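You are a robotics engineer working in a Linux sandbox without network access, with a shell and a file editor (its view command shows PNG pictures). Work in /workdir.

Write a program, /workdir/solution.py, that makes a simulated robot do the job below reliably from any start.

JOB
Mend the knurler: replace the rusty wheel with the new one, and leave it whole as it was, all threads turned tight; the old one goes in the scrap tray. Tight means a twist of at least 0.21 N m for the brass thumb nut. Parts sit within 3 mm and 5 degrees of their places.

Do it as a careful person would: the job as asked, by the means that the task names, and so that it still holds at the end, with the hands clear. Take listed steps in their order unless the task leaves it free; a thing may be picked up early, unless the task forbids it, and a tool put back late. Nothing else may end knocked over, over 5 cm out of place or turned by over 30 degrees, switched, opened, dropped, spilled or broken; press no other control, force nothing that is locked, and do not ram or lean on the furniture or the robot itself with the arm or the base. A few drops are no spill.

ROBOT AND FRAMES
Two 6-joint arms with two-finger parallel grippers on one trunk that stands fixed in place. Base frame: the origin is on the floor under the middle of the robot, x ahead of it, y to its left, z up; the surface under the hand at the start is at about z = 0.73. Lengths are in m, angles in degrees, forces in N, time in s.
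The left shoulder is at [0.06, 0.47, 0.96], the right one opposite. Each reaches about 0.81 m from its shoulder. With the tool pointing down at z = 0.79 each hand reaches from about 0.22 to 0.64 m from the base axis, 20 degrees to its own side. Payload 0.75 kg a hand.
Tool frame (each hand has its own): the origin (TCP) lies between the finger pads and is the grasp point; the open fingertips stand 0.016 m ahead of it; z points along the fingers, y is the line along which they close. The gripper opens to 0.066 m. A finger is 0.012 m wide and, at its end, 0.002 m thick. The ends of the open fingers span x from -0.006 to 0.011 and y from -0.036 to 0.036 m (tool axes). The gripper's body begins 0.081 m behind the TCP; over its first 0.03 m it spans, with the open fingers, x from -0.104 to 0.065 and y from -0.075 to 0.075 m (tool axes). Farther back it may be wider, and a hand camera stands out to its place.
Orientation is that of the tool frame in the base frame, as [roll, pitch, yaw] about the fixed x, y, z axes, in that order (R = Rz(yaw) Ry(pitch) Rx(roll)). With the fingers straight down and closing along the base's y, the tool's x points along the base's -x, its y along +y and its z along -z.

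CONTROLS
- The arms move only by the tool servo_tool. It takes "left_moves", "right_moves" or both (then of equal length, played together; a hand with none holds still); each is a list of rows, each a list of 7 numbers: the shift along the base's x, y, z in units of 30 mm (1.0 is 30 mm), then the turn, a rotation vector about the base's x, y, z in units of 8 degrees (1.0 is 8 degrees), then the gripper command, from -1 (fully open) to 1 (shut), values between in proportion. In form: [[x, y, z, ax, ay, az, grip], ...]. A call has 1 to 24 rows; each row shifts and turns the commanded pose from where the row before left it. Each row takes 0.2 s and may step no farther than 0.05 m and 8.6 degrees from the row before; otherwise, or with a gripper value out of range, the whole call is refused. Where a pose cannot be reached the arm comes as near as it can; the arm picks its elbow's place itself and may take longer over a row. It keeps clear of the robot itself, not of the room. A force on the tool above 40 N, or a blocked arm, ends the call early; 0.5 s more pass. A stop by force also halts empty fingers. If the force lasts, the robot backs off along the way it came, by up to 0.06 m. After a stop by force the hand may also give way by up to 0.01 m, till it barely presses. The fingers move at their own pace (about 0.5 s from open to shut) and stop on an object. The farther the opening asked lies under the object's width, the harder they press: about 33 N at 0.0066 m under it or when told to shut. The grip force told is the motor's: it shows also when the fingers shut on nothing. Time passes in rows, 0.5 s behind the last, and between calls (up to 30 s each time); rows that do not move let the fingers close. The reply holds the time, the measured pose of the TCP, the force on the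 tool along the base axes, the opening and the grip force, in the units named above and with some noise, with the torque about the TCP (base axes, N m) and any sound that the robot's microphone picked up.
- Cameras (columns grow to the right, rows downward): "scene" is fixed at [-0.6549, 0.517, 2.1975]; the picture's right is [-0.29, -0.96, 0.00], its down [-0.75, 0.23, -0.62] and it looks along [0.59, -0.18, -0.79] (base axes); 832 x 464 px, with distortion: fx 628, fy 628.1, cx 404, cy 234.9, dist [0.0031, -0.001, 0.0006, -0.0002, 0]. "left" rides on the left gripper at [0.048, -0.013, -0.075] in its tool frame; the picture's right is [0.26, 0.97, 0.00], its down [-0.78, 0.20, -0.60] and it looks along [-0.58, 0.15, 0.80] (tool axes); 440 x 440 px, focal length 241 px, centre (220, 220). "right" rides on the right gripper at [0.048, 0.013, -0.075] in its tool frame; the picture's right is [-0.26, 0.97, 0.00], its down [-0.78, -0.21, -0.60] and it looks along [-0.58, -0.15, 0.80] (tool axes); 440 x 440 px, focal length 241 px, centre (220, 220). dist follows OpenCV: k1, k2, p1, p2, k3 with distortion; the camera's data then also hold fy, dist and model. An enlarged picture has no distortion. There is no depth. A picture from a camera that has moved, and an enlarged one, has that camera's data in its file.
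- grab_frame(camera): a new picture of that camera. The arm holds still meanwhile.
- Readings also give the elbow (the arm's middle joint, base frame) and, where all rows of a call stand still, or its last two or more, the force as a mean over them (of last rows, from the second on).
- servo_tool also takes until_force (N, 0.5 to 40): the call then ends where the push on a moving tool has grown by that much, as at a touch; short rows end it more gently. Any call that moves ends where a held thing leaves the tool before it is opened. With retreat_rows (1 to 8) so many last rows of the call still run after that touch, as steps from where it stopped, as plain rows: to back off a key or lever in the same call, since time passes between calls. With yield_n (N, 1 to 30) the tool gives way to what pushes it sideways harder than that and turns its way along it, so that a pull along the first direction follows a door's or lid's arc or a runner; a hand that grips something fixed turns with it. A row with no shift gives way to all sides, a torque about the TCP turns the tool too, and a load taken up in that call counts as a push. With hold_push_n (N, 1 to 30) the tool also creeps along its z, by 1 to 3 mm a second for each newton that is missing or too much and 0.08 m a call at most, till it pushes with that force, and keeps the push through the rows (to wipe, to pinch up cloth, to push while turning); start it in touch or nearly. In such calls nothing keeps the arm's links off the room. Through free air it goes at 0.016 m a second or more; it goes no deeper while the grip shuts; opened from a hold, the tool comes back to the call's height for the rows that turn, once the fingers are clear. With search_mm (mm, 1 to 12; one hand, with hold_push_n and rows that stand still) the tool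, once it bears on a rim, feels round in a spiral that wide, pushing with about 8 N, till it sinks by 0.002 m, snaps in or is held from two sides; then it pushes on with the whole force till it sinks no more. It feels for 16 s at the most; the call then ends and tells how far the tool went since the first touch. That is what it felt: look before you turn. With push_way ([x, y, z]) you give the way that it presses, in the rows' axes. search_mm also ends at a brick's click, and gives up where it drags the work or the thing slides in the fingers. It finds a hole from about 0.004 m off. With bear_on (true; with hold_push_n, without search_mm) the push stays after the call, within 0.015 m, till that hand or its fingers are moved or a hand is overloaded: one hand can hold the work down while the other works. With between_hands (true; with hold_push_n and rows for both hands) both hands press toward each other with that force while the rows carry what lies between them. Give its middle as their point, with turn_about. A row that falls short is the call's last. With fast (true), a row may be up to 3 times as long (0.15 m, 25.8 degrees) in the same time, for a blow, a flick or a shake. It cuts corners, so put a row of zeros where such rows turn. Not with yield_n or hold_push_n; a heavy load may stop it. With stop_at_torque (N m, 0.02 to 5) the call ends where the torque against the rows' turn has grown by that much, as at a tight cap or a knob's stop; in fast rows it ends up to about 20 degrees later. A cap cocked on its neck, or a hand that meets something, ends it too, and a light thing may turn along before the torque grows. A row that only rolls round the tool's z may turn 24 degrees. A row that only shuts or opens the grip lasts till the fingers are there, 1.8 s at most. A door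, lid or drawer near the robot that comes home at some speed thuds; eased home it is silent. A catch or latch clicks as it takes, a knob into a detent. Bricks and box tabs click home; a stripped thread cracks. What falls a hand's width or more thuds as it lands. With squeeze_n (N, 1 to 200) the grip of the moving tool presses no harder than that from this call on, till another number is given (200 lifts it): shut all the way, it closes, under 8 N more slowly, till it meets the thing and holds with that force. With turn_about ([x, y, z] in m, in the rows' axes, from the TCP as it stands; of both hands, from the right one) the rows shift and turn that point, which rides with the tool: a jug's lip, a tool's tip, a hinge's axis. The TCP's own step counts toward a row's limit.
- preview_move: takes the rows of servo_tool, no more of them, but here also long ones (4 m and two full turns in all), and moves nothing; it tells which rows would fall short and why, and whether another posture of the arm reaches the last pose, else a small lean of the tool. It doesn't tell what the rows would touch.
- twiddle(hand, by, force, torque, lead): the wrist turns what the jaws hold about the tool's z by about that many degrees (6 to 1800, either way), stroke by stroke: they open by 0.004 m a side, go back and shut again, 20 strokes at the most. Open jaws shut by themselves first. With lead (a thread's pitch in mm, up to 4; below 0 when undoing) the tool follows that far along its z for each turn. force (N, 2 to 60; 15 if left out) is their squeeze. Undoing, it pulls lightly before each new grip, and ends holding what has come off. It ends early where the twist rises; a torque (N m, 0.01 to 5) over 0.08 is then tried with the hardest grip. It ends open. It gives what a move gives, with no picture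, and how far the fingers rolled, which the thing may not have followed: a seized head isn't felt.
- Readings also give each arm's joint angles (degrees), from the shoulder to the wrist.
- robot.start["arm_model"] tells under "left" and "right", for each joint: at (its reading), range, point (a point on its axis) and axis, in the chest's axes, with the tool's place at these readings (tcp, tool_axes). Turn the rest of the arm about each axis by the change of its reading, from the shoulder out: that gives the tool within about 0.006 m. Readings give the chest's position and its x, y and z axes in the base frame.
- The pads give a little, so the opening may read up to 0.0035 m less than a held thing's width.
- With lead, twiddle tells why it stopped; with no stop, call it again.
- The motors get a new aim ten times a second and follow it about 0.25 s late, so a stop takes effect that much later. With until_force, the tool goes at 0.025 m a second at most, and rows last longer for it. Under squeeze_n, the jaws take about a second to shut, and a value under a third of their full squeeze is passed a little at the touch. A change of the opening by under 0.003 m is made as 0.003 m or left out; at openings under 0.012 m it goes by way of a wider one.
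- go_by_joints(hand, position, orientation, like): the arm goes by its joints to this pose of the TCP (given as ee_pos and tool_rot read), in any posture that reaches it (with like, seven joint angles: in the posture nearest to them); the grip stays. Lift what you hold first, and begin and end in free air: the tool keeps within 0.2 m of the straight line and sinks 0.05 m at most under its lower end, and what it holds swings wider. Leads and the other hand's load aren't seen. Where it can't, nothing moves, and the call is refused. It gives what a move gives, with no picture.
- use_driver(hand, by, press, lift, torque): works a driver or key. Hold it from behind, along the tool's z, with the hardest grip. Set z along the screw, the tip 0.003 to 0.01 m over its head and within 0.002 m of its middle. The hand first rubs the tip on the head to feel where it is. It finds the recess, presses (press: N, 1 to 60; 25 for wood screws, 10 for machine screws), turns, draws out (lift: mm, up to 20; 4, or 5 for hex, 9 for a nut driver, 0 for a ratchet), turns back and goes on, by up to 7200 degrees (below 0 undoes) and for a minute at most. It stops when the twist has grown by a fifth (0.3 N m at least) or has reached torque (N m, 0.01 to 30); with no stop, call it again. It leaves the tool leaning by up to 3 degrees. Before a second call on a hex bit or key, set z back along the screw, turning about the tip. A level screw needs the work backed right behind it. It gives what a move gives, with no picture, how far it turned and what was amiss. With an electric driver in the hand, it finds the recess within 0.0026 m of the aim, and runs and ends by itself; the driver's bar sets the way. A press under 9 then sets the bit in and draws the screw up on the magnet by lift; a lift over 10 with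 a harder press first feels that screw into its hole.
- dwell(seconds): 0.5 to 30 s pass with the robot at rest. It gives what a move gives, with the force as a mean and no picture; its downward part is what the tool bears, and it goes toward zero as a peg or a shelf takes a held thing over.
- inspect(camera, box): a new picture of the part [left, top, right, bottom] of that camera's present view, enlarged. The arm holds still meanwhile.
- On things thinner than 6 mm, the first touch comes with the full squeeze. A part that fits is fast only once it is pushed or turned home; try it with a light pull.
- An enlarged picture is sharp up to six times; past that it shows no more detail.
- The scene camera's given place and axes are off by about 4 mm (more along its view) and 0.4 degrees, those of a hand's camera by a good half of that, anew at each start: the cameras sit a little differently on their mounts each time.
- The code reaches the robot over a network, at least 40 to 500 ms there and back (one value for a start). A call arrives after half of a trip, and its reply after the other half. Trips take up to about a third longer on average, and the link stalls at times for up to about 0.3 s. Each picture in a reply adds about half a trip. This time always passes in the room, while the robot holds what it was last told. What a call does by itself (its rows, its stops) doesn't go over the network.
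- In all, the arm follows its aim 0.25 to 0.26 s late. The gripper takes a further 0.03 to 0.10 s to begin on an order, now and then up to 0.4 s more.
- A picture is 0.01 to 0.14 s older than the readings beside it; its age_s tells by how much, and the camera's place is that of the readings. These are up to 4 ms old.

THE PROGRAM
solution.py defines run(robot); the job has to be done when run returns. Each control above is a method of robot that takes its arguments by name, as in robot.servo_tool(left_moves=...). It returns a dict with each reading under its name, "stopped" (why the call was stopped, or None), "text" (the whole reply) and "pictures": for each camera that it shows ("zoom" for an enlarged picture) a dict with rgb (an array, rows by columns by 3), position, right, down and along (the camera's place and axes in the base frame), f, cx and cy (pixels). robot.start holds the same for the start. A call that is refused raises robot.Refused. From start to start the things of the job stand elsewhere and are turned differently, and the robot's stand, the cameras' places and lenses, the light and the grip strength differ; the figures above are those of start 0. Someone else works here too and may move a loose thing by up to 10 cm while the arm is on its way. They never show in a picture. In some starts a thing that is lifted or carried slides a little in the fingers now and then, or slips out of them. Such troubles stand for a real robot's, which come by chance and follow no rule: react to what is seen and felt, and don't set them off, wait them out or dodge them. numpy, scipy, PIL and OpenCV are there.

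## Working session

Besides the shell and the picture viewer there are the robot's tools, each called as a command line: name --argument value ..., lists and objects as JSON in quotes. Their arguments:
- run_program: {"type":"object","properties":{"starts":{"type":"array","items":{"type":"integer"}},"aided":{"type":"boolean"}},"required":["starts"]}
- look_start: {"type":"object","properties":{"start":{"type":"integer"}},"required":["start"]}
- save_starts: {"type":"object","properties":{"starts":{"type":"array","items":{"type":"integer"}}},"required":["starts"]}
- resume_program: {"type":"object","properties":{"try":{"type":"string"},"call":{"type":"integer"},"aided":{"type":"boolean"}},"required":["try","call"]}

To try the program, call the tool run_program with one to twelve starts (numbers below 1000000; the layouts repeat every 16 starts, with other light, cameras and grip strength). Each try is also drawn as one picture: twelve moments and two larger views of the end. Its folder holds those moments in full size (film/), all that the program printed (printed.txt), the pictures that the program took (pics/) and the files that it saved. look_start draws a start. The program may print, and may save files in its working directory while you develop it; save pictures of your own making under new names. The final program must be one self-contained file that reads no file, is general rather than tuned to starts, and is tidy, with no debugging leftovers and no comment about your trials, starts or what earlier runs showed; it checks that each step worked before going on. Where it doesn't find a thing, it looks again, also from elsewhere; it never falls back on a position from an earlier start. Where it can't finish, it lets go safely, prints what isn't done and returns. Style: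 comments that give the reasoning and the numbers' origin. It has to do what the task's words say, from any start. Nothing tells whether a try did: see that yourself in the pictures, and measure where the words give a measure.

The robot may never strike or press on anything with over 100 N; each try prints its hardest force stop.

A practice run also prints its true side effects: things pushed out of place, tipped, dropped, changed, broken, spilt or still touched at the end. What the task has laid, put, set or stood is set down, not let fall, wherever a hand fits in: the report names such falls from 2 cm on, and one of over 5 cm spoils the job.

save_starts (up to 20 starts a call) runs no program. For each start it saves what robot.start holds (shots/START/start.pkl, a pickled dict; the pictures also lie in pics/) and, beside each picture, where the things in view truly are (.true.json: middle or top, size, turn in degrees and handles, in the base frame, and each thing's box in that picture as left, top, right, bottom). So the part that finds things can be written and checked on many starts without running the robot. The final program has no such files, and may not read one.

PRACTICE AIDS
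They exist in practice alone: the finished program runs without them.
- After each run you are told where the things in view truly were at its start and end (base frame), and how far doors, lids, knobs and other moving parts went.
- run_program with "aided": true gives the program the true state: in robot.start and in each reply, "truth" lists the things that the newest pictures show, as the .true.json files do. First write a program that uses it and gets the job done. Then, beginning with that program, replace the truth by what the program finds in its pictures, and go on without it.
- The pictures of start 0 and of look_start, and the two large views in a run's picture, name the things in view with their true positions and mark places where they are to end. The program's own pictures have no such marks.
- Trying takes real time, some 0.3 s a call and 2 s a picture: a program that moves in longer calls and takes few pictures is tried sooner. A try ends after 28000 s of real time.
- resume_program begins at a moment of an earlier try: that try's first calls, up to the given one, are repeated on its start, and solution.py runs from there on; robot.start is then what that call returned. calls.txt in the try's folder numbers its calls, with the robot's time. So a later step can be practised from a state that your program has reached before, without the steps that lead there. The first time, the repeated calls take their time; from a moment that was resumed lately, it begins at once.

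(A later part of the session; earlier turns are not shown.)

```bash
cd /workdir && cat src/p5_bench.py src/p6_plan.py
```

```text
# ---------------------------------------------------------------- what is where

# The part of the table that the hands can reach, in cells.
CELL = 2 * MM
GRID = np.stack(np.meshgrid(np.arange(0.1, 0.8, CELL), np.arange(-0.6, 0.6, CELL), TABLE, indexing="ij"), -1)[:, :, 0]


def cells_of(points):
    index = np.clip(np.round((points - GRID[0, 0])[..., :2] / CELL), 0, np.array(GRID.shape[:2]) - 1).astype(int)
    return index[..., 0], index[..., 1]


def depth_in(region):
    """How deep each cell lies inside the region."""
    return cv2.distanceTransform(region.astype(np.uint8), cv2.DIST_L2, 5) * CELL


def likely_places(view, shape, base):
    """Level poses, base over the table, where a patch of the shape's colour and outline shows."""
    pixels = view.pixels(GRID + UP * (base + shape.height))
    suits = (shape.looks(against_wood(view, pixels)) * view.shows(pixels)).astype(np.float32)
    span = np.arange(-45, 46) * CELL
    patch = np.stack(np.meshgrid(span, span, shape.height / 2, indexing="ij"), -1)[:, :, 0]
    yaws, scores = [0.0] if shape.body.round else np.arange(-90, 90, 6) * DEG, []
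    for yaw in yaws:
        outside = distance(shape.body, patch @ turn(UP * yaw))
        face, border = outside < -2 * MM, abs(outside - 6 * MM) < 3 * MM
        scores.append(cv2.filter2D(suits, -1, face / face.sum() - border / border.sum()))
    scores, best = np.max(scores, 0), np.argmax(scores, 0)
    for _ in range(3):
        cell = np.unravel_index(scores.argmax(), scores.shape)
        if scores[cell] < 0.3:
            return
        yield level(GRID[cell] + UP * base, yaws[best[cell]])
        scores[norm(GRID - GRID[cell], axis=-1) < 2 * shape.body.half[0]] = 0


class Bench:
    """The knurler, the things round it and the bare table between them."""

    def __init__(self):
        self.nuts = [Thing("a thumb nut", Nut(), (x, 0, NUT_SEAT)) for x in STUDS]
        self.bridge = Thing("the bridge", Bridge(), UP * BRIDGE_SEAT)
        self.old = Thing("the rusty wheel", RustyWheel(), UP * WHEEL_SEAT)
        self.new = Thing("the new wheel", Wheel(), UP * WHEEL_SEAT)
        self.tray = Thing("the scrap tray", Tray())
        self.things = [*self.nuts, self.bridge, self.old, self.new, self.tray]
        self.frame = None
        # Per cell: 1 bare wood, -1 something else, 0 not seen.
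        self.ground = np.zeros(GRID.shape[:2], np.int8)
        self.bare = self.clutter = np.zeros(GRID.shape[:2])

    def seat_of(self, thing):
        return self.frame @ pose_of(thing.seat)

    def knurler(self, but=None):
        return Knurler((thing.shape, thing.seat) for thing in self.things if thing.seated and thing is not but)

    def loose(self, but=None):
        return [(thing.shape, thing.pose) for thing in self.things
                if thing.place is not None and not thing.seated and thing is not but]

    def all_but(self, thing=None):
        return [(self.knurler(thing), self.frame), *self.loose(thing)]

    def corners(self):
        return carry(self.frame, rim_of(box(0.1, 0.045, 0, 0.08)))

    # -- the knurler as the yardstick

    def discover(self, view):
        """Find the knurler by its bridge. The leaflet shows it too, but those edges do not fit."""
        for place in likely_places(view, self.bridge.shape, BRIDGE_SEAT):
            self.frame = raised(place, -BRIDGE_SEAT)
            for thing in (*self.nuts, self.bridge, self.old):
                thing.rests(self.seat_of(thing), seated=True)
            if self.fix(view, rough=True):
                self.anchor([view])
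                return True
        return False

    def fix(self, view, rough=False):
        """The knurler is fixed and level, so where it seems to be tells the hand's error. Puts the
        view and its hand right, and tells whether that worked. A rough fix allows for the 2 to 6
        degrees by which a hand is off before its first one."""
        shape, blockers = self.knurler(), self.loose()
        tool = (view.pose @ inverse(view.hand.camera))[:3, 3]
        if rough:
            starts = [slide(view, shape, turned(self.frame, yaw * DEG), 45 * MM, blockers) for yaw in (-6, 0, 6)]
            doubt, reach = spread(20, 8, 4, 6), 7 * MM
        else:
            starts, doubt, reach = [self.frame], spread(2, 1.5, 0.5, 0.5), 4 * MM
        found = max((fit([view], shape, self.frame, doubt, start, tool, blockers, reach) for start in starts),
                    key=lambda found: found.count)
        good = found.share > 0.45 and found.count > 50 and found.sigma[:3].max() < 3 * MM
        if good:
            view.pose = self.frame @ inverse(found.pose) @ view.pose
            view.hand.learn(view)
        note('fix', view.hand.side, rough, good, found.share, found.count, 'err', mmdeg(view.hand.error), 'sig', mmdeg(found.sigma))
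        return good

    def anchor(self, views):
        """Shift and turn the knurler's frame so that the hands' errors in these views are least."""
        true = [view.pose @ inverse(view.hand.camera) for view in views]
        read = [view.read for view in views]
        here, there = (np.array([complex(*pose[:2, 3]) for pose in poses]) for poses in (true, read))
        yaws = np.array([gap(*pair)[5] for pair in zip(read, true)])
        # Readings are off by about 3 mm and 3 degrees: that weighs the places against the yaws.
        yaw = np.angle((there - there.mean()) @ np.conj(here - here.mean()) / (3 * MM) ** 2
                       + np.exp(1j * yaws).sum() / (3 * DEG) ** 2)
        shift = there.mean() - here.mean() * np.exp(1j * yaw)
        change = level([shift.real, shift.imag, 0], yaw)
        self.frame = change @ self.frame
        for thing in self.things:
            if thing.place is not None:
                thing.place = change @ thing.place
        for view in views:
            view.pose = change @ view.pose
            view.hand.learn(view)
        note('anchor', self.frame[:2, 3] / MM, yaw_of(self.frame) / DEG, [mmdeg(view.hand.error) for view in views])

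    # -- the things

    def close_up(self, hand, shape, pose, margin):
        return hand.look(carry(pose, rim_of(shape.body._replace(half=shape.body.half + [margin, margin, 0]))))

    def check(self, hand, thing, guess, doubt=spread(8, 2, 0.7, 6)):
        """Look closely whether the thing lies about at the guess, and if so note just where."""
        shape, blockers = thing.shape, self.all_but(thing)
        view = self.close_up(hand, shape, guess, 15 * MM)
        found = fit([view], shape, guess, doubt, slide(view, shape, guess, 15 * MM, blockers), None, blockers, 3 * MM)
        note('check', thing.name, found.share, found.count, mmdeg(gap(found.pose, guess)), 'sig', mmdeg(found.sigma))
        good = found.share > 0.5 and found.count > 30
        if good:
            thing.rests(found.pose)
        return good

    def find(self, view, thing, bases=(0.0,)):
        """Seek the thing in the view that a hand has just taken, lying at one of these heights."""
        shape = thing.shape
        twins = [carry(other.pose, rim_of(shape.body)) for other in self.things
                 if other is not thing and other.place is not None and type(other.shape) is type(shape)]
        for base in bases:
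            for place in likely_places(view.without(twins), shape, base):
                # Of a long thing's two like ends, keep the one that was nearer.
                about = thing.place is not None and abs(gap(place, thing.pose)[5]) > np.pi / 2
                if self.check(view.hand, thing, turned(place, np.pi * about)):
                    return True
        return False

    def check_held(self, thing):
        """Measure how the thing lies in the fingers. They centre it and square it to themselves, but
        it can slide along the pads and swivel between them."""
        hand, shape = thing.hand, thing.shape
        view = self.close_up(hand, shape, thing.pose, 6 * MM).placed(hand.camera)
        doubt = np.r_[np.array([3, 0.4, 2]) * MM, np.array([0.5, 3, 0.5]) * DEG]
        found = fit([view], shape, thing.place, doubt, slide(view, shape, thing.place, 6 * MM),
                    np.array([0, 0, 10 * MM]), reach=2 * MM)
        note('held', thing.name, found.share, found.count, mmdeg(gap(found.pose, thing.place)), 'sig', mmdeg(found.sigma), 'at', found.pose[:3, 3] / MM)
        if found.share > 0.4:
            thing.held(hand, found.pose)

    # -- the room between them

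    def chart(self, view):
        """Note which cells the view shows as bare wood."""
        solids = [(solid, self.frame) for solid in self.knurler().solids]
        solids += [(shape.body, pose) for shape, pose in self.loose()]
        view = view.without(carry(pose, rim_of(solid._replace(half=solid.half + 3 * MM))) for solid, pose in solids)
        pixels = view.pixels(GRID)
        seen = against_wood(view, pixels)
        # Shade may darken the wood a good deal; cardboard has its colour but is lighter.
        wood = (abs(seen.red) < 0.1) & (abs(seen.blue) < 0.11) & (seen.light > -1) & (seen.light < 0.45)
        wood = cv2.medianBlur(wood.astype(np.uint8), 5)
        shown = view.shows(pixels) & (norm(GRID - view.pose[:3, 3], axis=-1) < 0.6)
        self.ground[shown] = np.where(wood, 1, -1)[shown]
        self.bare = depth_in(self.ground == 1)
        # An unseen cell is taken to be like the nearest seen one.
        cluttered = depth_in(self.ground != -1) < depth_in(self.ground != 1)
        self.clutter = depth_in(cluttered) - depth_in(~cluttered)

    def gaps(self, points, but=None):
        """For each known solid, how near each set of points comes to it."""
        gaps = [distance(solid, carry(inverse(pose), points)) for shape, pose in self.all_but(but)
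                for solid in shape.solids]
        return np.min(gaps + [distance(DECK, points)], -1)

    def gap_to_clutter(self, points):
        """Whatever else stands there is taken to rise from its foot as the leaflet does, at 54 degrees."""
        return ((points[..., 2] - TABLE) * np.cos(54 * DEG) - self.clutter[cells_of(points)] * np.sin(54 * DEG)).min(-1)


# ---------------------------------------------------------------- which hand, and how

# The tool's height between places: what it holds then passes 20 mm over the thumb nuts.
TRAVEL = TABLE + 0.12
# The tool leans outward where it could not reach upright.
LEANS = np.array([0, 3, 6, 9, 12, 16, 20, 24]) * DEG
# The fingers open 7 mm a side round a part.
OPENING = 14 * MM

# The thing's pose in the tool, and its poses (turned as is handiest) where it is taken and put.
Leg = namedtuple("Leg", "cost hand grasp take put")


def grasp_of(shape, lean):
    """The shape's pose in the tool's frame. The pads' last 12 mm hold it."""
    height = shape.low + 6 * MM * np.cos(lean) + 4 * MM * np.sin(lean)
    return inverse(pointing(UP * height, 0, lean) @ pose_of([-shape.pad, 0, 6 * MM - FINGERTIP]))


def at_travel(pose):
    return raised(pose, TRAVEL - pose[2, 3])


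def least_spare(hand, pose):
    return min(hand.to_spare(pose), hand.to_spare(at_travel(pose)))


class Planner:
    def __init__(self, bench, hands):
        self.bench, self.hands = bench, hands

    def stances(self, thing, place, grasp, hands):
        """The thing's poses at this place that are all the same to it, and what each costs each hand."""
        yaws = np.arange(0, 360, 15) * DEG if thing.shape.body.round else [yaw_of(place)]
        poses = [level(place[:3, 3], yaw) for yaw in yaws]
        tools = [pose @ inverse(grasp) for pose in poses]
        outline = Gripper(thing.shape.width + OPENING).outline()
        points = np.array([carry(tool, outline) for tool in tools])
        gaps = self.bench.gaps(points, thing)
        # 12 mm of room is ample. Known solids rule a stance out; guessed clutter only counts against it.
        tight = np.clip(12 * MM - np.vstack([gaps, self.bench.gap_to_clutter(points)]), 0, 30 * MM)
        cramped = ((tight / (4 * MM)) ** 2).sum(0) + np.where(gaps.min(0) < -1 * MM, np.inf, 0)
        costs = []
        for hand in hands:
            spare = np.array([least_spare(hand, tool) for tool in tools])
            roll = np.array([abs(wrapped(yaw_of(tool) + np.pi - hand.outward(tool[:3, 3]))) for tool in tools])
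            # Once the thing is held there is no better choice left, so less reach in hand will do.
            able = (spare > (8 if thing.hand is None else 3) * MM) & (roll < 160 * DEG)
            costs.append(np.where(able, cramped + np.exp(-spare / (40 * MM)) + 0.3 * roll, np.inf))
        return poses, costs

    def leg(self, thing, places):
        """The best way for one hand to take the thing to one of the places, or None."""
        shape, best = thing.shape, Leg(np.inf, None, None, None, None)
        if thing.hand is not None:
            hands, grasps = [thing.hand], [(0.0, thing.place)]
        else:
            ends = [0.0] if shape.body.round else [0.0, np.pi]
            hands, grasps = self.hands, [(lean, turned(grasp_of(shape, lean), end)) for lean in LEANS for end in ends]
        for lean, grasp in grasps:
            takes, taking = self.stances(thing, thing.pose, grasp, hands) if thing.hand is None else ([None], [[0.0]])
            for place in places:
                puts, putting = self.stances(thing, place, grasp, hands)
                for hand, take, put in zip(hands, taking, putting):
                    cost = lean / (4 * DEG) + min(take) + min(put)
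                    if cost < best.cost:
                        best = Leg(cost, hand, grasp, takes[np.argmin(take)], puts[np.argmin(put)])
            if best.cost < lean / (4 * DEG):
                break
        return best if best.hand is not None else None

    def room_at(self, thing, middles, yaw):
        """How much bare table there is round the thing if it lies at each of these points."""
        feet = np.vstack([rim_of(thing.shape.body)[:16], np.zeros(3)]) @ turn(UP * yaw).T + middles[:, None]
        return np.minimum(self.bench.bare[cells_of(feet)].min(1), self.bench.gaps(feet, thing).min(0))

    def spots(self, thing, hands):
        """A few places on the bare table: roomy, near the thing, and within reach of all these hands."""
        bench = self.bench
        middles = GRID[::5, ::5][bench.bare[::5, ::5] > 20 * MM]
        worth = -0.1 * norm((middles - thing.pose[:3, 3])[:, :2], axis=1)
        # Within 90 mm of the deck the gripper's body would be in the way.
        worth -= np.maximum(90 * MM - distance(DECK, middles), 0)
        for hand in hands:
            worth -= np.maximum(20 * MM - hand.to_spare(pointing(UP * (TRAVEL - TABLE), 0), middles), 0)
        yaws = [0.0] if thing.shape.body.round else yaw_of(bench.frame) + np.arange(-90, 91, 30) * DEG
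        rooms = np.array([self.room_at(thing, middles, yaw) for yaw in yaws]).reshape(len(yaws), -1)
        worth = np.where(rooms > 12 * MM, worth + np.minimum(rooms, 35 * MM), -np.inf)
        places = []
        while len(places) < 3 and np.isfinite(worth).any():
            way, spot = np.unravel_index(worth.argmax(), worth.shape)
            places.append(level(middles[spot], yaws[way]))
            worth[:, norm(middles - middles[spot], axis=1) < 25 * MM] = -np.inf
        return places

    def nearest_hand(self, point):
        return max(self.hands, key=lambda hand: hand.to_spare(pointing(point, 0)))

    def at_stud(self, nut):
        """The hand, and its pose in the middle of a stroke, for turning this nut on its seat."""
        seat = self.bench.seat_of(nut)[:3, 3]
        hand = self.nearest_hand(seat)
        for lean in LEANS:
            pose = level(seat, hand.outward(seat)) @ inverse(grasp_of(nut.shape, lean))
            if least_spare(hand, pose) > 8 * MM:
                return hand, pose, lean
        raise Trouble("a thumb nut is out of reach")

    def vantage(self, hand, point, yaw, away):
        """A pose from which the point shows clear of the fingers, 15 degrees ahead of the camera."""
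        back = pose_of([np.tan(15 * DEG) * (away + 75 * MM) - 48 * MM, 0, -away])
        poses = [pointing(point, yaw, lean * DEG) @ back for lean in range(0, 16, 5)]
        poses += [pointing(point, hand.outward(point), lean * DEG) @ back for lean in range(10, 46, 5)]
        return next((pose for pose in poses if hand.to_spare(pose) > 20 * MM), None)
```

```bash
cd /workdir && cat src/p7_job.py; cat dev/logwrap.py; cat dev/h2.py
```

```text
# ---------------------------------------------------------------- the job

class Job:
    def __init__(self, robot):
        link = Link(robot)
        self.hands = [Hand(link, side) for side in ("left", "right")]
        self.hand = self.hands[0]
        self.bench = Bench()
        self.planner = Planner(self.bench, self.hands)

    # -- getting about

    def travel(self, hand, goal, **options):
        """Up, across at a height that clears everything on the table, and down."""
        miss = hand.off(goal)
        if norm(miss[:2]) > 15 * MM or norm(miss[3:]) > 20 * DEG:
            if hand.pose[2, 3] < TRAVEL - 8 * MM:
                hand.go(at_travel(hand.pose))
            if goal[2, 3] < TRAVEL - 8 * MM:
                hand.go(at_travel(goal), **options)
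        hand.go(goal, **options)

    def use(self, hand):
        """Only one hand at a time fits over the work."""
        if hand is not self.hand and norm(self.hand.off(self.hand.home)[:3]) > 30 * MM:
            self.travel(self.hand, self.hand.home, pace=45 * MM)
        self.hand = hand

    # -- looking

    def overview(self, point, yaw, hand=None, away=0.31):
        """A whole picture from high over this point, or None if the hand cannot get there."""
        hand = hand or self.planner.nearest_hand(point)
        pose = self.planner.vantage(hand, point, yaw, away)
        if pose is None:
            return None
        self.use(hand)
        self.travel(hand, pose, pace=45 * MM)
        if not hand.calibrated:
            hand.calibrate()
        return hand.look()

    def ahead(self):
        """The yaw that looks across the knurler, away from the robot."""
        return wrapped(yaw_of(self.bench.frame) + np.pi / 2, np.pi)

    def survey(self):
        """Find the knurler, the new wheel, the tray and the bare table."""
        bench = self.bench
        for x, y in ((0.42, 0.1), (0.42, -0.12), (0.34, 0.28), (0.34, -0.28), (0.32, 0.0), (0.54, 0.1), (0.54, -0.1)):
            view = self.overview(np.array([x, y, TABLE]), 0)
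            if view and bench.discover(view):
                break
        else:
            raise Trouble("the knurler was not found")
        views = [view]
        ends = [carry(bench.frame, [x, 0, 0]) for x in (-0.11, 0.11)]
        for end in sorted(ends, key=lambda end: self.planner.nearest_hand(end) is not self.hand):
            view = self.overview(end, self.ahead())
            if view and bench.fix(view, rough=True):
                views.append(view)
                for thing in (bench.new, bench.tray):
                    if thing.place is None:
                        bench.find(view, thing)
        bench.anchor(views)
        for thing in (bench.new, bench.tray):
            if thing.place is None:
                self.search(thing)
            note('found', thing.name, thing.pose[:3, 3] / MM, yaw_of(thing.pose) / DEG)
        for view in views:
            bench.chart(view)

    def search(self, thing, bases=(0.0,)):
        """Seek a thing from several sides, first where it was last."""
        bench = self.bench
        middle = bench.frame[:3, 3] if thing.place is None else np.r_[thing.pose[:2, 3], TABLE]
        carrier = self.hand if any(other.hand for other in bench.things) else None
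        for along, across in ((0, 0), (0.07, 0), (-0.1, 0), (0, 0.14), (0, -0.14), (-0.1, 0.2), (-0.1, -0.2)):
            view = self.overview(carry(level(middle, self.ahead()), [along, across, 0]), self.ahead(), carrier)
            if view:
                bench.fix(view, rough=True)
                if view.hand.fixed and bench.find(view, thing, bases):
                    bench.chart(view)
                    return
        raise Trouble(f"{thing.name} was not found")

    def introduce(self, hand):
        """Measure a hand's error from well above the knurler."""
        for away, aside in ((0.22, 0), (0.3, 30 * DEG), (0.3, -30 * DEG)):
            view = self.overview(self.bench.frame[:3, 3], self.ahead() + aside, hand, away)
            if view and self.bench.fix(view, rough=True):
                return
        raise Trouble(f"the {hand.side} hand's camera did not make out the knurler")

    def take_bearings(self, hand, goal, **options):
        """The hand's error changes with its posture, so measure it near the goal: from the spot
        round about where the fingers and their load hide least of the knurler."""
        bench = self.bench

        def worth(pose):
            load = [(thing.shape, pose @ thing.place) for thing in bench.things if thing.hand]
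            edges = visible_edges(hand.would_see(pose), bench.knurler(), bench.frame, load)
            seen = sum(np.sqrt(edge.weight * len(points)) for edge, points, _, _ in edges)
            return seen - norm(gap(pose, goal)[:2]) / (8 * MM) - 100 * (hand.to_spare(pose) < 4 * MM)

        shifts = [pose_of([x * MM, y * MM, 0]) for x in (-35, 0, 35) for y in (-35, 0, 35)]
        pose = max((at_travel(goal @ shift) for shift in shifts), key=worth)
        self.use(hand)
        for _ in range(2):
            self.travel(hand, pose, **options)
            view = hand.look(bench.corners())
            if bench.fix(view) or bench.fix(view, rough=True):
                return
            self.introduce(hand)
        raise Trouble("the knurler could not be made out from near")

    # -- taking and laying

    def holds(self, hand, thing):
        """The pads give, so the opening may read 3.5 mm less than the thing is wide."""
        return -3.5 * MM < hand.width - thing.shape.width < 2.5 * MM

    def on_pegs(self, thing):
        return thing.seat is not None and norm(gap(thing.pose, self.bench.seat_of(thing))[:2]) < 4 * MM

    def pick(self, thing, leg):
        hand, shape, take = leg.hand, thing.shape, leg.take
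        opening = shape.width + OPENING
        if self.on_pegs(thing):
            self.take_bearings(hand, take @ inverse(leg.grasp), width=opening)
        else:
            self.use(hand)
            self.travel(hand, raised(take @ inverse(leg.grasp), shape.height + 20 * MM), width=opening)
            expected = thing.pose
            if not self.bench.check(hand, thing, expected):
                raise Setback(f"{thing.name} is no longer where it was")
            moved = gap(thing.pose, expected)
            take = level(thing.pose[:3, 3], yaw_of(take) + moved[5] * (not shape.body.round))
        goal = take @ inverse(leg.grasp)
        self.travel(hand, raised(goal, 7 * MM))
        hand.settle(goal, leg.grasp[:3, 3], 1.2 * MM, yaw=(5 if shape.body.round else 1) * DEG, steps=4)
        actual = inverse(hand.pose) @ take
        hand.set_width(0)
        note('grip', thing.name, hand.side, hand.width, mmdeg(gap(actual, leg.grasp)), hand.reading('grasp_force'))
        if not self.holds(hand, thing):
            raise Setback(f"the fingers missed {thing.name}")
        thing.held(hand, nudged(leg.grasp, gap(actual, leg.grasp) * [1, 0, 1, 0, 1, 0]))
        hand.go(at_travel(hand.pose), pace=10 * MM)
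        note('lifted', hand.width, mmdeg(hand.off(at_travel(goal))), hand.reading('wrist_force'))
        if not self.holds(hand, thing):
            raise Setback(f"{thing.name} did not come along")

    def let_go(self, thing, pose):
        hand = thing.hand
        thing.rests(pose)
        hand.set_width(thing.shape.width + OPENING)
        hand.go(at_travel(hand.pose), pace=15 * MM)

    def set_down(self, thing, place):
        """Lower the thing 3 mm past where it should touch; the soft arm takes that up."""
        hand = thing.hand
        self.bench.check_held(thing)
        goal = place @ inverse(thing.place)
        self.travel(hand, raised(goal, 10 * MM))
        hand.go(raised(goal, -3 * MM), pace=6 * MM)
        miss = gap(thing.pose, place)
        note('down', thing.name, mmdeg(miss), hand.reading('wrist_force'))
        if miss[2] > 5 * MM:
            raise Setback(f"something is under {thing.name}")
        self.let_go(thing, nudged(place, miss * [1, 1, 0, 0, 0, 1]))

    def park(self, thing, place):
        hand, bench = thing.hand, self.bench
        self.travel(hand, at_travel(place @ inverse(thing.place)))
        bench.chart(hand.look())
        if self.planner.room_at(thing, place[None, :3, 3], yaw_of(place))[0] < 6 * MM:
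            raise Setback("the spot is no longer free")
        self.set_down(thing, place)

    def scrap(self, thing, place):
        hand, tray = thing.hand, self.bench.tray
        self.travel(hand, at_travel(place @ inverse(thing.place)))
        expected = tray.pose
        if not self.bench.check(hand, tray, expected):
            self.search(tray)
        if norm(gap(tray.pose, expected)[:2]) > 15 * MM:
            raise Setback("the tray has been moved")
        self.set_down(thing, nudged(place, gap(tray.pose, expected) * [1, 1, 0, 0, 0, 1]))

    def line_up(self, thing, place, aside):
        """Bring the part just over its pegs; gives the tool's pose at which it meets them."""
        hand, shape = thing.hand, thing.shape
        entry = raised(place, shape.entry - thing.seat[2]) @ pose_of([*aside, 0])
        self.take_bearings(hand, entry @ inverse(thing.place))
        self.bench.check_held(thing)
        goal = entry @ inverse(thing.place)
        self.travel(hand, raised(goal, 12 * MM))
        ok = hand.settle(raised(goal, 3 * MM), thing.place[:3, 3], 0.6 * MM, yaw=(5 if shape.body.round else 0.4) * DEG, steps=8)
        note('lined', ok, mmdeg(gap(thing.pose, entry)))
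        return goal

    def mount(self, thing, place):
        """Slip a wheel or the bridge over its pegs."""
        hand, point = thing.hand, thing.place[:3, 3]
        for aside in np.array([[0, 0], [0, 0], [1.3, 0], [-1.3, 0], [0, 1.3], [0, -1.3]]) * MM:
            goal = self.line_up(thing, place, aside)
            hand.creep(raised(goal, -8 * MM), point)
            note('peck', mmdeg(hand.off(goal, point)), hand.reading('wrist_force'))
            if hand.off(goal, point)[2] > 4 * MM:
                break
            hand.go(at_travel(hand.pose))
        else:
            raise Setback(f"{thing.name} did not find its pegs")
        for _ in range(6):
            above = gap(thing.pose, place)[2]
            hand.rise(-min(above + 3 * MM, 14 * MM), pace=5 * MM)
            note('sink', mmdeg(gap(thing.pose, place)), hand.reading('wrist_force'))
            if gap(thing.pose, place)[2] < 1.2 * MM:
                break
        else:
            raise Setback(f"{thing.name} jammed")
        self.let_go(thing, place)
        self.confirm(thing)

    def confirm(self, thing):
        """See that the part sits in its place."""
        bench, hand = self.bench, self.hand
        self.take_bearings(hand, hand.pose)
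        seat = bench.seat_of(thing)
        seen = bench.check(hand, thing, seat, spread(1, 3, 2, 2))
        if not seen or norm(gap(thing.pose, seat)[:3]) > 2.5 * MM or tilt_of(thing.pose) > 3 * DEG:
            raise Setback(f"{thing.name} does not sit in its place")
        thing.rests(seat, seated=True)

    def bring(self, thing, places, lay):
        """Take the thing to one of places() and lay it there. Where no one hand reaches both ends,
        it changes hands on the table."""
        planner = self.planner
        for _ in range(8):
            try:
                leg, finish = planner.leg(thing, places()), lay
                if leg is None:
                    leg, finish = planner.leg(thing, planner.spots(thing, self.hands)), None
                if leg is None:
                    raise Trouble(f"there is no way to move {thing.name}")
                note('leg', thing.name, leg.hand.side, leg.cost, 'lean', tilt_of(leg.grasp @ pointing((0, 0, 0), 0)) / DEG, finish is not None, 'take', None if leg.take is None else yaw_of(leg.take) / DEG, 'put', carry(inverse(self.bench.frame), leg.put[:3, 3]) / MM, yaw_of(leg.put) / DEG)
                if not leg.hand.fixed:
                    self.introduce(leg.hand)
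                    continue
                if thing.hand is None:
                    self.pick(thing, leg)
                (finish or self.park)(thing, leg.put)
                if finish:
                    return
            except Setback as setback:
                print(f"Trying again: {setback}")
                note('SETBACK', setback)
                self.recover(thing)
        raise Trouble(f"{thing.name} could not be put in its place")

    def recover(self, thing):
        hand = self.hand
        if thing.hand is None or not self.holds(hand, thing):
            thing.rests(thing.pose)
            hand.set_width(thing.shape.width + OPENING)
        if hand.pose[2, 3] < TRAVEL:
            hand.go(at_travel(hand.pose))
        if thing.hand is None:
            self.search(thing, (0.0, 14 * MM, thing.seat[2]))

    def set_aside(self, thing):
        hands = lambda: [thing.hand or self.planner.nearest_hand(thing.pose[:3, 3])]
        self.bring(thing, lambda: self.planner.spots(thing, hands()), self.park)

    # -- the thumb nuts

    def grip_nut(self, nut, hand, middle, start):
        """Open, roll the wrist to start and bring it round the nut again."""
        hand.roll(start - hand.rolled, width=nut.shape.width + OPENING)
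        goal = turned(middle, -start)
        before = mmdeg(hand.off(goal))
        miss = hand.off(goal)
        if norm(miss[:2]) > 1.5 * MM or abs(miss[2]) > 2 * MM:
            hand.settle(goal, (0, 0, 0), 1 * MM, yaw=np.pi, steps=3)
        note('regrip', before, mmdeg(hand.off(goal)))

    def go_to_stud(self, nut, height):
        """Go round the nut, which is this high over its seat. Gives the hand, its pose for the seated
        nut in the middle of a stroke, and half a stroke."""
        hand = self.planner.nearest_hand(nut.pose[:3, 3])
        if not hand.fixed:
            self.introduce(hand)
        hand, middle, lean = self.planner.at_stud(nut)
        self.take_bearings(hand, middle, width=nut.shape.width + OPENING)
        self.travel(hand, raised(middle, height + 7 * MM))
        return hand, middle, 160 * DEG if lean <= 3 * DEG else 60 * DEG

    def unscrew(self, nut):
        hand, middle, half = self.go_to_stud(nut, 0)
        turns = 0.0
        while turns < THREAD / PITCH + 0.5:
            self.grip_nut(nut, hand, raised(middle, min(turns * PITCH, THREAD)), -half)
            hand.roll(2 * half, width=0)
            note('stroke', hand.width, hand.rolled / DEG, hand.reading('torque'))
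            turns += half / np.pi
        hand.roll(-hand.rolled, width=nut.shape.width + OPENING)
        nut.rests(raised(self.bench.seat_of(nut), THREAD))
        self.bench.check(hand, nut, nut.pose, spread(1, 3, 2, 2))
        nut.rests(raised(self.bench.seat_of(nut), THREAD))

    def start_nut(self, nut, place):
        hand, point = nut.hand, nut.place[:3, 3]
        goal = self.line_up(nut, place, (0, 0))
        hand.creep(raised(goal, -4 * MM), point)
        note('on stud', mmdeg(hand.off(goal, point)), hand.reading('wrist_force'))
        hand.roll(-160 * DEG - hand.rolled)
        note('started', mmdeg(gap(nut.pose, place)), hand.reading('wrist_force'), hand.link.state['text'][-200:])
        nut.rests(raised(self.bench.seat_of(nut), THREAD))
        hand.set_width(nut.shape.width + OPENING)
        self.bench.check(hand, nut, nut.pose, spread(1, 3, 2, 2))

    def tighten(self, nut):
        hand, middle, lean = self.planner.at_stud(nut)
        half = 160 * DEG
        for k in range(4):
            self.grip_nut(nut, hand, raised(middle, THREAD - (k + 1) * PITCH), half)
            hand.roll(-2 * half, width=0)
            note('stroke', hand.width, hand.rolled / DEG, hand.reading('torque'))
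            hand.set_width(nut.shape.width + OPENING)
            nut.rests(raised(self.bench.seat_of(nut), THREAD))
            self.bench.check(hand, nut, nut.pose, spread(1, 3, 2, 2))
        for k in range(3):
            self.grip_nut(nut, hand, middle, half)
            hand.set_width(0)
            while hand.rolled > -half:
                hand.roll(-10 * DEG)
                note('step', hand.rolled / DEG, hand.aim[5] / DEG, hand.width, hand.reading('torque'))
                if abs(hand.reading('torque')[2]) > 0.45:
                    break
            else:
                continue
            break
        hand.set_width(nut.shape.width + OPENING)
        hand.go(at_travel(hand.pose))
        nut.rests(self.bench.seat_of(nut))
        self.confirm(nut)

    def mend(self):
        bench = self.bench
        for hand in self.hands:
            hand.go_by_joints(hand.home)
        self.survey()
        nuts = sorted(bench.nuts, key=lambda nut: self.planner.nearest_hand(nut.pose[:3, 3]) is not self.hand)
        for nut in nuts:
            self.unscrew(nut)
            self.set_aside(nut)
        self.set_aside(bench.bridge)
        self.bring(bench.old, lambda: [raised(bench.tray.pose, Tray.floor)], self.scrap)
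        for part in (bench.new, bench.bridge):
            self.bring(part, lambda: [bench.seat_of(part)], self.mount)
        for nut in nuts:
            self.bring(nut, lambda: [bench.seat_of(nut)], self.start_nut)
            self.tighten(nut)
        self.travel(self.hand, self.hand.home)


def run(robot):
    Job(robot).mend()


# ---- development logging
import pickle as _pickle, traceback as _tb, time as _time, os as _os
from PIL import Image as _Image
def mmdeg(v): return np.r_[v[:3]/MM,v[3:]/DEG]
_RESUME=None
class _Rec:
    def __init__(s,robot):
        s._r=robot; s.start=robot.start; s.Refused=robot.Refused; s.log=[]; s.old=[]; s.live=not hasattr(type(robot),'replay')
        if _RESUME and s.live:
            s.start,old=_pickle.load(open(f'/workdir/runs/{_RESUME[0]}/log.pkl','rb')); s.old=old[:_RESUME[1]]
    def __getattr__(s,n):
        def f(**k):
            if len(s.log)<len(s.old):
                m,kk,r=s.old[len(s.log)]; assert m==n,(len(s.log),m,n); s.log.append((m,kk,r))
                if 'refused' in r: raise s.Refused(r['refused'])
                return {**r,'pictures':{a:{**b,'rgb':cv2.imdecode(b['png'],1)} for a,b in r.get('pictures',{}).items()}}
            try: r=getattr(s._r,n)(**k)
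            except s.Refused as e:
                s.log.append((n,k,{'refused':str(e)})); note('REFUSED',str(e)[:200]); raise
            s.log.append((n,k,{**r,'pictures':{a:{**{x:y for x,y in b.items() if x!='rgb'},'png':cv2.imencode('.png',b['rgb'])[1] if s.live else None} for a,b in r.get('pictures',{}).items()}})); return r
        return f
_NOTES=[]; _REC=[None]
def note(*a):
    with np.printoptions(precision=2,suppress=True,linewidth=200):
        _NOTES.append('[%d] '%(len(_REC[0].log) if _REC[0] else 0)+' '.join(('%.4g'%x if isinstance(x,float) else str(x)) for x in a))
_run=run
def run(robot):
    t0=_time.time()
    rec=_REC[0]=_Rec(robot)
    try: _run(rec)
    except Exception:
        note(_tb.format_exc()); print(_tb.format_exc()[-400:])
    finally:
        note('real %.0f s'%(_time.time()-t0),'cpu %.0f'%_time.process_time(),'clock',[r.get('clock') for n,k,r in rec.log][-1:])
        if rec.live:
            _pickle.dump((rec.start,rec.log),open('log.pkl','wb')); open('notes.txt','w').write('\n'.join(_NOTES)+'\n')
import pickle,sys,json,glob,re,time,numpy as np,cv2
from PIL import Image
exec(''.join(open(f).read() for f in sorted(glob.glob('/workdir/src/p*.py'))))
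np.set_printoptions(precision=2,suppress=True,linewidth=220)
def mmdeg(v): return np.r_[v[:3]/MM,v[3:]/DEG]
QUIET=[False]; CALL=[0]
def note(*a):
    if not QUIET[0]: print('[%d]'%CALL[0],*[('%.4g'%x if isinstance(x,float) else x) for x in a])
class End(Exception): pass
def load(run): return pickle.load(open(glob.glob(f'/workdir/runs/{run}*/log.pkl')[0],'rb'))
def rgb_of(p): return cv2.imdecode(p['png'],1)
class Replay:
    replay=True
    class Refused(Exception): pass
    def __init__(s,run,upto=None):
        s.start,s.log=load(run); s.i=0; s.upto=upto or len(s.log)
    def __getattr__(s,n):
        def f(**k):
            if s.i>=s.upto: raise End('end')
            m,kk,r=s.log[s.i]; s.i+=1; CALL[0]=s.i
            if m!=n: raise End(f'call {s.i}: asked {n}, logged {m}')
            if 'refused' in r: raise s.Refused(r['refused'])
            return {**r,'pictures':{a:{**p,'rgb':rgb_of(p)} for a,p in r.get('pictures',{}).items()}}
        return f
def replay(run,upto=None,quiet=True):
    """returns job, {call: view}; each view has .items (shapes with poses) as known right after it was taken"""
    V={}; old=Hand.look; job=Job(Replay(run,upto)); QUIET[0]=quiet
    def look(self,*a,**k):
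        v=old(self,*a,**k); v.tool=self.pose; v.bench=copy.copy(job.bench); v.things=[(t.name,t.shape,t.pose,t.seated,t.hand is not None) for t in job.bench.things if t.place is not None]; v.camera=self.camera; V[CALL[0]]=v; return v
    Hand.look=look
    try: job.mend()
    except (End,Trouble,Setback) as e: print('replay ended:',repr(e),CALL[0])
    finally: Hand.look=old; QUIET[0]=False
    return job,V
def overlay(view,items,sc=2,blockers=()):
    im=cv2.resize(view.rgb.clip(0,255).astype(np.uint8),None,fx=sc,fy=sc,interpolation=cv2.INTER_CUBIC)
    for shape,pose in items:
        for e,p,px,n in visible_edges(view,shape,pose,blockers):
            for q in px: cv2.circle(im,tuple(int(v) for v in q*sc),1,(255,0,255),-1)
    return im
def save(ims,cols,path='/workdir/pics/m.png'):
    h=max(i.shape[0] for i in ims); w=max(i.shape[1] for i in ims); M=np.zeros((h*((len(ims)+cols-1)//cols),w*cols,3),np.uint8)
    for k,i in enumerate(ims): M[k//cols*h:k//cols*h+i.shape[0],k%cols*w:k%cols*w+i.shape[1]]=i
    Image.fromarray(M).save(path)
def flat(view,pose,r,n=500):
    a=np.linspace(-r,r,n); X,Y=np.meshgrid(a,-a); return view.colours(view.pixels(carry(pose,np.stack([X,Y,0*X],-1)))).clip(0,255).astype(np.uint8)
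def radial(view,pose,rs,a0=0,a1=360):
    A,Rr=np.meshgrid(np.radians(np.linspace(a0,a1,180)),rs); return tone(view.colours(view.pixels(carry(pose,np.stack([Rr*np.cos(A),Rr*np.sin(A),0*A],-1)))))
def load_views(f):
    out={}
    for k,d in pickle.load(open(f,'rb')).items():
        w=View.__new__(View); w.__dict__.update(d); out[k]=w
    return out
def ground(bench):
    im=np.zeros((*bench.ground.shape,3),np.uint8); im[bench.ground==1]=(150,110,70); im[bench.ground==-1]=(200,200,255)
    for shape,pose in bench.all_but():
        for so in shape.solids:
            i,j=cells_of(carry(pose,rim_of(so))); cv2.polylines(im,[cv2.convexHull(np.column_stack([j,i]).astype(np.int32))],True,(0,255,0))
    return im[::-1,::-1].copy()
```

```bash
cd /workdir && grep -v "regrip\|stroke\|step " runs/015_start9/notes.txt | sed 's/  */ /g; s/ sig \[.*\]$//' | cut -c1-170; cat t19.py; cat t14.py; cat t16.py
```

```text
[5] calibrate left 0.98 [-3.14 0.64 3.25 -0.07 0.07 0.14]
[6] fix left True True 0.6456 408 err [-3.8 14.98 -0.71 0.79 0.14 1.86]
[6] anchor [369.98 -17.14] -91.86 [array([-0. , 0. , -0.71, 0.79, 0.13, 0. ])]
[8] fix left True True 0.6715 415 err [ 1.25 1.3 -0.25 0.79 0.31 -0.04]
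[9] check the new wheel 1 108 [-0.29 0.69 -0.99 -0.03 0.1 0.21]
[10] check the scrap tray 0.1466 17 [ 0.72 -2.78 0.32 -0.05 -0.07 -0.4 ]
[14] calibrate right 0.931 [ 1.25 -0.07 1.54 -0.02 0.05 -0.05]
[15] fix right True True 0.6467 388 err [-9.91 5.41 -0.34 2.22 0.99 -2.22]
[16] check the scrap tray 0.7778 154 [ 0.94 -2.72 -1.65 0.1 -0. -2.29]
[16] anchor [374.55 -17.72] -89.52 [array([ 1.25, -1.41, -0.25, 0.79, 0.32, 2.3 ]), array([ 1.25, -1.41, -0.25, 0.79, 0.32, 2.3 ]), array([-1.01, 2.21, -0.34, 2.2 , 1.03,
[16] found the new wheel [309.44 99.56 729.01] 2.546
[16] found the scrap tray [ 400.49 -188.38 728.35] 66.05
[18] fix right False True 0.9121 332 err [-2.68 1.7 -0.05 2.13 0.84 -0.65]
[37] check a thumb nut 0.9583 69 [ 0.04 0.45 -0.28 -0.38 0.48 -0. ]
[37] leg a thumb nut right 0.5614 lean 0 True take 90 put [ 91.49 -95.32 0. ] 60
[40] fix right False True 0.6635 347 err [-2.67 1.88 0.11 2.08 0.23 -0.53]
[43] grip a thumb nut right 0.0287 [ 0.63 -0.03 -0.58 0.11 -0.22 0.37] 33.3
[44] lifted 0.0287 [-0.6 0.7 2.89 0.62 -0.32 -0.17] [0.0, 0.5, -3.8]
[47] held a thumb nut 0.9833 59 [-0.97 -0.11 -1.06 0.05 0.01 -0. ]
[49] down a thumb nut [ 0.25 2.17 0.86 -0.02 -0.01 -0.21] [-5.3, -8.2, 9.3]
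[54] fix left False True 0.9664 345 err [-1.78 -2.72 1.55 0.74 0.22 2.02]
[80] check a thumb nut 0.875 63 [ 0.35 -0.59 0.6 0.52 0.49 0. ]
[80] leg a thumb nut left 0.6386 lean 0 True take -90 put [-147.58 16.69 0. ] -45
[83] fix left False True 0.7335 311 err [-2.82 -1.93 1.12 0.71 -0.28 2.1 ]
[86] grip a thumb nut left 0.0286 [-0.83 -0.54 -0.98 0.06 -0.11 -0.01] 32.7
[87] lifted 0.0284 [-0.22 -0.19 3.78 -0.32 -0.44 0.4 ] [1.8, -3.7, -3.1]
[90] held a thumb nut 0.8833 53 [ 0.3 0.15 -1.38 -0.03 -0.06 -0. ]
[92] down a thumb nut [-0.51 -0.92 1.09 -0.17 0.09 0.4 ] [-6.7, 5.0, 7.6]
[94] leg the bridge left 10.14 lean 12 True take -89.52 put [ 31.32 -114.81 0. ] -119.5
[96] fix left False True 0.8198 464 err [-3.27 -2.25 0.41 0.59 0.14 1.96]
[100] grip the bridge left 0.0316 [-0.2 -0.29 0.88 0.14 0.11 0.4 ] 33.9
[101] lifted 0.0316 [ 0.93 -2.02 6.59 -0.48 -0.44 -0.02] [1.2, -1.8, -5.5]
[104] held the bridge 0.9848 195 [ 0.88 0.04 1.43 -0.03 -0.17 0.2 ]
[106] down the bridge [ 4.24 -2.21 -0.48 -0.35 0.03 0.19] [-3.0, 8.4, 3.1]
[108] leg the rusty wheel right 0.8187 lean 0 True take 60 put [170.88 24.52 2.35] 60
[111] fix right False True 0.6337 154 err [-4.1 1.35 -0.12 2.13 0.49 -0.56]
[119] grip the rusty wheel right 0.0476 [ 2.93 0.03 1.38 -0.71 1. -0.07] 33
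[120] lifted 0.0476 [ 0.45 -0.32 4.42 0.05 0.67 0.45] [0.9, 0.6, -5.6]
[122] check the scrap tray 0.8655 103 [-3.1 1.85 0.49 -0.08 0.01 -0.23]
[123] held the rusty wheel 0.6186 60 [-0.22 -0.42 -1. 0.02 -1.2 -0.07]
[125] down the rusty wheel [ 3.6 3.4 2.92 0.45 -0.41 0.05] [-5.5, -5.1, 8.2]
[127] leg the new wheel left 0.7056 lean 0 True take -60 put [-0. 0. 28.] -60
[131] check the new wheel 1 108 [-1.01 1.11 0.4 0.02 0.06 -0.01]
[136] grip the new wheel left 0.0462 [-0.16 -0.31 -0.63 -0.14 0.72 -0.14] 33.1
[137] lifted 0.0462 [-0.3 0.47 2.39 0.51 0.35 0.74] [1.0, -0.6, -6.8]
[139] fix left False True 0.5917 100 err [-1.93 -2.21 1.26 0.75 -0.1 2.14]
[140] held the new wheel 0.8191 77 [ 2.72 0.06 1.15 -0.18 0.39 0.01]
[143] lined True [ 0.57 -0.13 1.84 0.16 0.17 0.03]
[144] peck [-0.79 -0.33 8.17 -0.07 -0.11 -0.12] [1.2, -1.2, -1.3]
[145] sink [ 0.38 0.53 12.43 0.07 0.11 0.12] [-0.1, -0.4, -0.2]
[146] sink [0.53 0.63 0.56 0.33 0.26 0.13] [-5.0, 7.6, 3.3]
[150] fix left False True 0.5019 133 err [-2.3 -1.66 1.22 0.71 -0.25 2.26]
[151] check the new wheel 0.98 98 [-0.06 0.25 0.14 0.02 0.09 -0. ]
[151] leg the bridge left 9.517 lean 9 True take -119.3 put [-0. 0. 51.] -89.52
[154] check the bridge 0.9961 257 [ 0.77 -0.74 0.59 0.2 -0.46 0.12]
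[160] grip the bridge left 0.0316 [-1.27 1.66 -1.66 -0.77 -0.44 -0.11] 33.2
[161] lifted 0.0316 [ 2.43 -1.56 7.88 -1.38 -0.76 0.02] [1.3, -1.3, -4.9]
[163] fix left False True 0.6818 90 err [-2.75 -1.98 0.81 0.63 0.17 1.93]
[164] held the bridge 0.951 194 [ 1.67 0.04 3.62 -0.2 -0.08 -0.08]
[167] lined True [-0.41 -0.34 3.49 0.4 0.19 0.03]
[168] peck [-0.48 -0.04 6.42 -0.4 -0.29 0.08] [0.2, 1.0, 6.6]
[169] sink [ 0.52 0.3 -0.01 0.5 0.38 0.1 ] [-1.1, 0.7, 10.8]
[173] fix left False True 0.7687 226 err [-2.97 -1.71 1.09 0.62 -0.04 2.08]
[174] check the bridge 0.9367 296 [ 0.39 -0.31 0.58 0.09 -0.58 0.17]
[174] leg a thumb nut right 2.846 lean 0 True take 60 put [58. 0. 61.] 90
[178] check a thumb nut 1 72 [-2.29 -0.29 0.36 0.03 -0.01 -0. ]
[181] grip a thumb nut right 0.0286 [-0.72 -0.21 -0.27 0.39 0.2 -0.05] 32.6
[182] lifted 0.0286 [ 0.97 0.94 1.12 -0.28 -0.29 0.24] [-0.7, -0.3, -3.8]
[184] fix right False True 0.7883 350 err [-3.96 2.46 0.15 1.93 0.02 -0.81]
[185] held a thumb nut 1 60 [-0.26 0.01 -0.39 0.03 -0.07 -0. ]
[188] lined True [-0.04 0.13 2.71 -0.21 0.06 0.29]
[189] on stud [-0.29 -0.46 0.09 0.11 0.04 -0.29] [-0.3, -0.3, 10.6]
[190] started [ 0.03 1.92 5.5 -0.4 -1.04 161.59] [0.5, 3.1, 3.7] lbow: [0.2099, -0.2811, 1.148]
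right joints allow a turn about the tool's z of: [10.0, -330.0]
chest position: [0.0, 0.0, 0.9601]
chest axes: [[1.0, 0.0, 0.0], [0.0, 1.0, -0.0001], [0.0, 0.0001, 1.0]]
[192] check a thumb nut 0.8472 61 [-0.36 -0.01 -0.56 -0.31 -0.26 0. ]
[197] check a thumb nut 0.8333 60 [-0.37 -0.09 -1.51 -0.14 -0.18 -0. ]
[203] check a thumb nut 0.5139 37 [-0.05 0.5 -1.74 -0.72 1.27 -0. ]
[210] check a thumb nut 0.6528 47 [ 0.14 0.59 -2.49 -0.42 0.2 -0. ]
[216] check a thumb nut 0.7917 57 [-0.09 0.14 -4.42 -0.14 -0.69 0. ]
[250] fix right False True 0.8146 246 err [-4.95 2.66 -0.19 1.98 -0.36 -0.86]
[251] check a thumb nut 0.9861 71 [-0.62 0.17 -0.45 -0.37 -0.62 -0. ]
[251] leg a thumb nut left 2.932 lean 0 True take -45 put [-58. 0. 61.] -90
[255] check a thumb nut 1 72 [-0.07 -0.84 0.52 -0.03 -0.03 0. ]
[258] grip a thumb nut left 0.0286 [-0.85 0.23 0.18 -0.14 0.28 -0.23] 33.7
[259] lifted 0.0286 [ 2.59 -1.34 2.31 0.09 0.03 0.23] [0.8, -0.6, -3.7]
[261] fix left False True 0.7309 315 err [-2.71 -1.39 0.52 0.3 -0.39 1.95]
[262] held a thumb nut 1 61 [ 0.63 0.13 -0.92 0.01 -0.23 -0. ]
[265] lined True [-0.18 -0.02 2.96 0.56 -0.18 0.05]
[266] on stud [-0.02 -0.76 1.15 -0.76 0.18 0.05] [-2.8, 3.5, 6.2]
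[267] started [ -0.17 1.05 4.86 0.6 0.58 -120.95] [-2.2, 4.0, 4.0] t_elbow: [-0.007, -0.4929, 1.2571]
left joints allow a turn about the tool's z of: [10.0, -330.0]
chest position: [0.0, -0.0001, 0.9601]
chest axes: [[1.0, 0.0, 0.0], [0.0, 1.0, 0.0], [0.0, 0.0, 1.0]]
[269] check a thumb nut 0.5139 37 [-0.11 0.11 -0.72 1.19 1.37 -0. ]
[274] check a thumb nut 0.4444 32 [-0.22 -0.1 -1.41 1.23 0.9 -0. ]
[280] check a thumb nut 0.4861 35 [-0.16 -0.25 -2.52 1.13 1.21 0. ]
[287] check a thumb nut 0.4722 34 [ 0.01 -0.09 -3.58 1.17 1.05 0. ]
[291] check a thumb nut 0.5417 39 [ 0.35 -0.14 -4.56 1.28 0.91 -0. ]
[338] fix left False True 0.7493 284 err [-1.57 -1.77 1.01 0.65 0.1 2. ]
[339] check a thumb nut 1 72 [-0.1 0.25 -0.67 -0.22 0.18 -0. ]
[340] real 700 s cpu 7 clock [560.1]
exec(open('dev/h2.py').read())
import sys
oc=Hand.creep; og=Hand.go
a,b=int(sys.argv[2]),int(sys.argv[3])
def dr(self,change,width=None,**k):
    j=self.joints; aim=self.aim.copy(); sl=self.slack.copy(); r=od(self,change,width,**k)
    if a<=CALL[0]<=b: print(CALL[0],self.side[0],'want',change[:5]/DEG,'cmd',(self.aim-aim)[:5]/DEG,'got',(self.joints-j)[:5]/DEG,'lag',(self.aim-self.joints)[:3]/DEG,np.array(self.reading('wrist_force')))
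    return r
od=Hand.drive; Hand.drive=dr
def cr(self,goal,point):
    m=mmdeg(self.off(goal,point)); oc(self,goal,point)
    if a<=CALL[0]<=b: print('    creep',m,'->',mmdeg(self.off(goal,point)))
Hand.creep=cr
job,V=replay(sys.argv[1],b)
exec(open('dev/h.py').read())
for s in range(16):
    T={}
    for c in('scene','left','right'):
        for t in json.load(open(f'shots/{s}/pics/000_{c}.true.json'))['things']:
            if 'centre' in t and 'moves' not in t: T[t['name']]=t
    b=T.get('yellow bridge') or T.get('rusty wheel')
    if not b: print(s,'no bridge',list(T)); continue
    K=level([*b['centre'][:2],TABLE],b['yaw']*DEG)
    f=lambda n: (np.round(carry(inverse(K),T[n]['centre'])[:2]/MM).astype(int).tolist(),int(wrapped((T[n]['yaw']-b['yaw'])*DEG,np.pi)/DEG)) if n in T else None
    oth=[(n,f(n)[0]) for n in T if not any(k in n for k in('wheel','nut','bridge','tray','leaflet')) and norm(f(n)[0])<330]
    print(s,b['centre'][:2],b['yaw'],'new',f('new wheel') and f('new wheel')[0],'tray',f('scrap tray'),'leaf',f('leaflet'),oth)
V=load_views('v013.pkl')
save([V[s,12].rgb.clip(0,255).astype(np.uint8) for s in (0,5,7,10,14,15)],3)
exec(open('dev/h2.py').read())
V=load_views('v013.pkl'); ims=[]
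class Rb: pass
for s in (0,5,7,10,14,15):
    start=pickle.load(open(f'runs/013_start{s}/log.pkl','rb'))[0]
    rb=Rb(); rb.start=start; job=Job(rb); v=V[s,12]; h=[h for h in job.hands if h.side==v.side][0]; v.hand=h; h.camera=inverse(v.read)@v.pose
    b=job.bench; t=time.time(); print(s,[h.roll_sign for h in job.hands],b.discover(v),'%.1fs'%(time.time()-t))
    T={t['name']:t for t in v.truth if 'centre' in t}
    for th,n in((b.new,'new wheel'),(b.tray,'scrap tray')):
        ok=b.find(v,th); print('   ',n,ok,ok and (th.pose[:3,3]/MM,yaw_of(th.pose)/DEG),T[n]['centre'],T[n]['yaw'])
    b.chart(v)
    for th in (*b.nuts,b.bridge):
        t=time.time(); sp=job.planner.spots(th,[job.planner.nearest_hand(th.pose[:3,3])]); leg=job.planner.leg(th,sp)
        print('   ',th.name,leg and (leg.hand.side,'%.1f'%leg.cost,'%.0f'%(tilt_of(leg.grasp@pointing((0,0,0),0))/DEG),carry(inverse(b.frame),leg.put[:3,3])/MM),'%.1fs'%(time.time()-t))
        if leg: th.rests(leg.put)
    if b.tray.place is not None:
        leg=job.planner.leg(b.old,[raised(b.tray.pose,.004)]); print('    old',leg and (leg.hand.side,leg.cost,tilt_of(leg.grasp@pointing((0,0,0),0))/DEG))
    ims.append(ground(b))
save(ims,2)
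```

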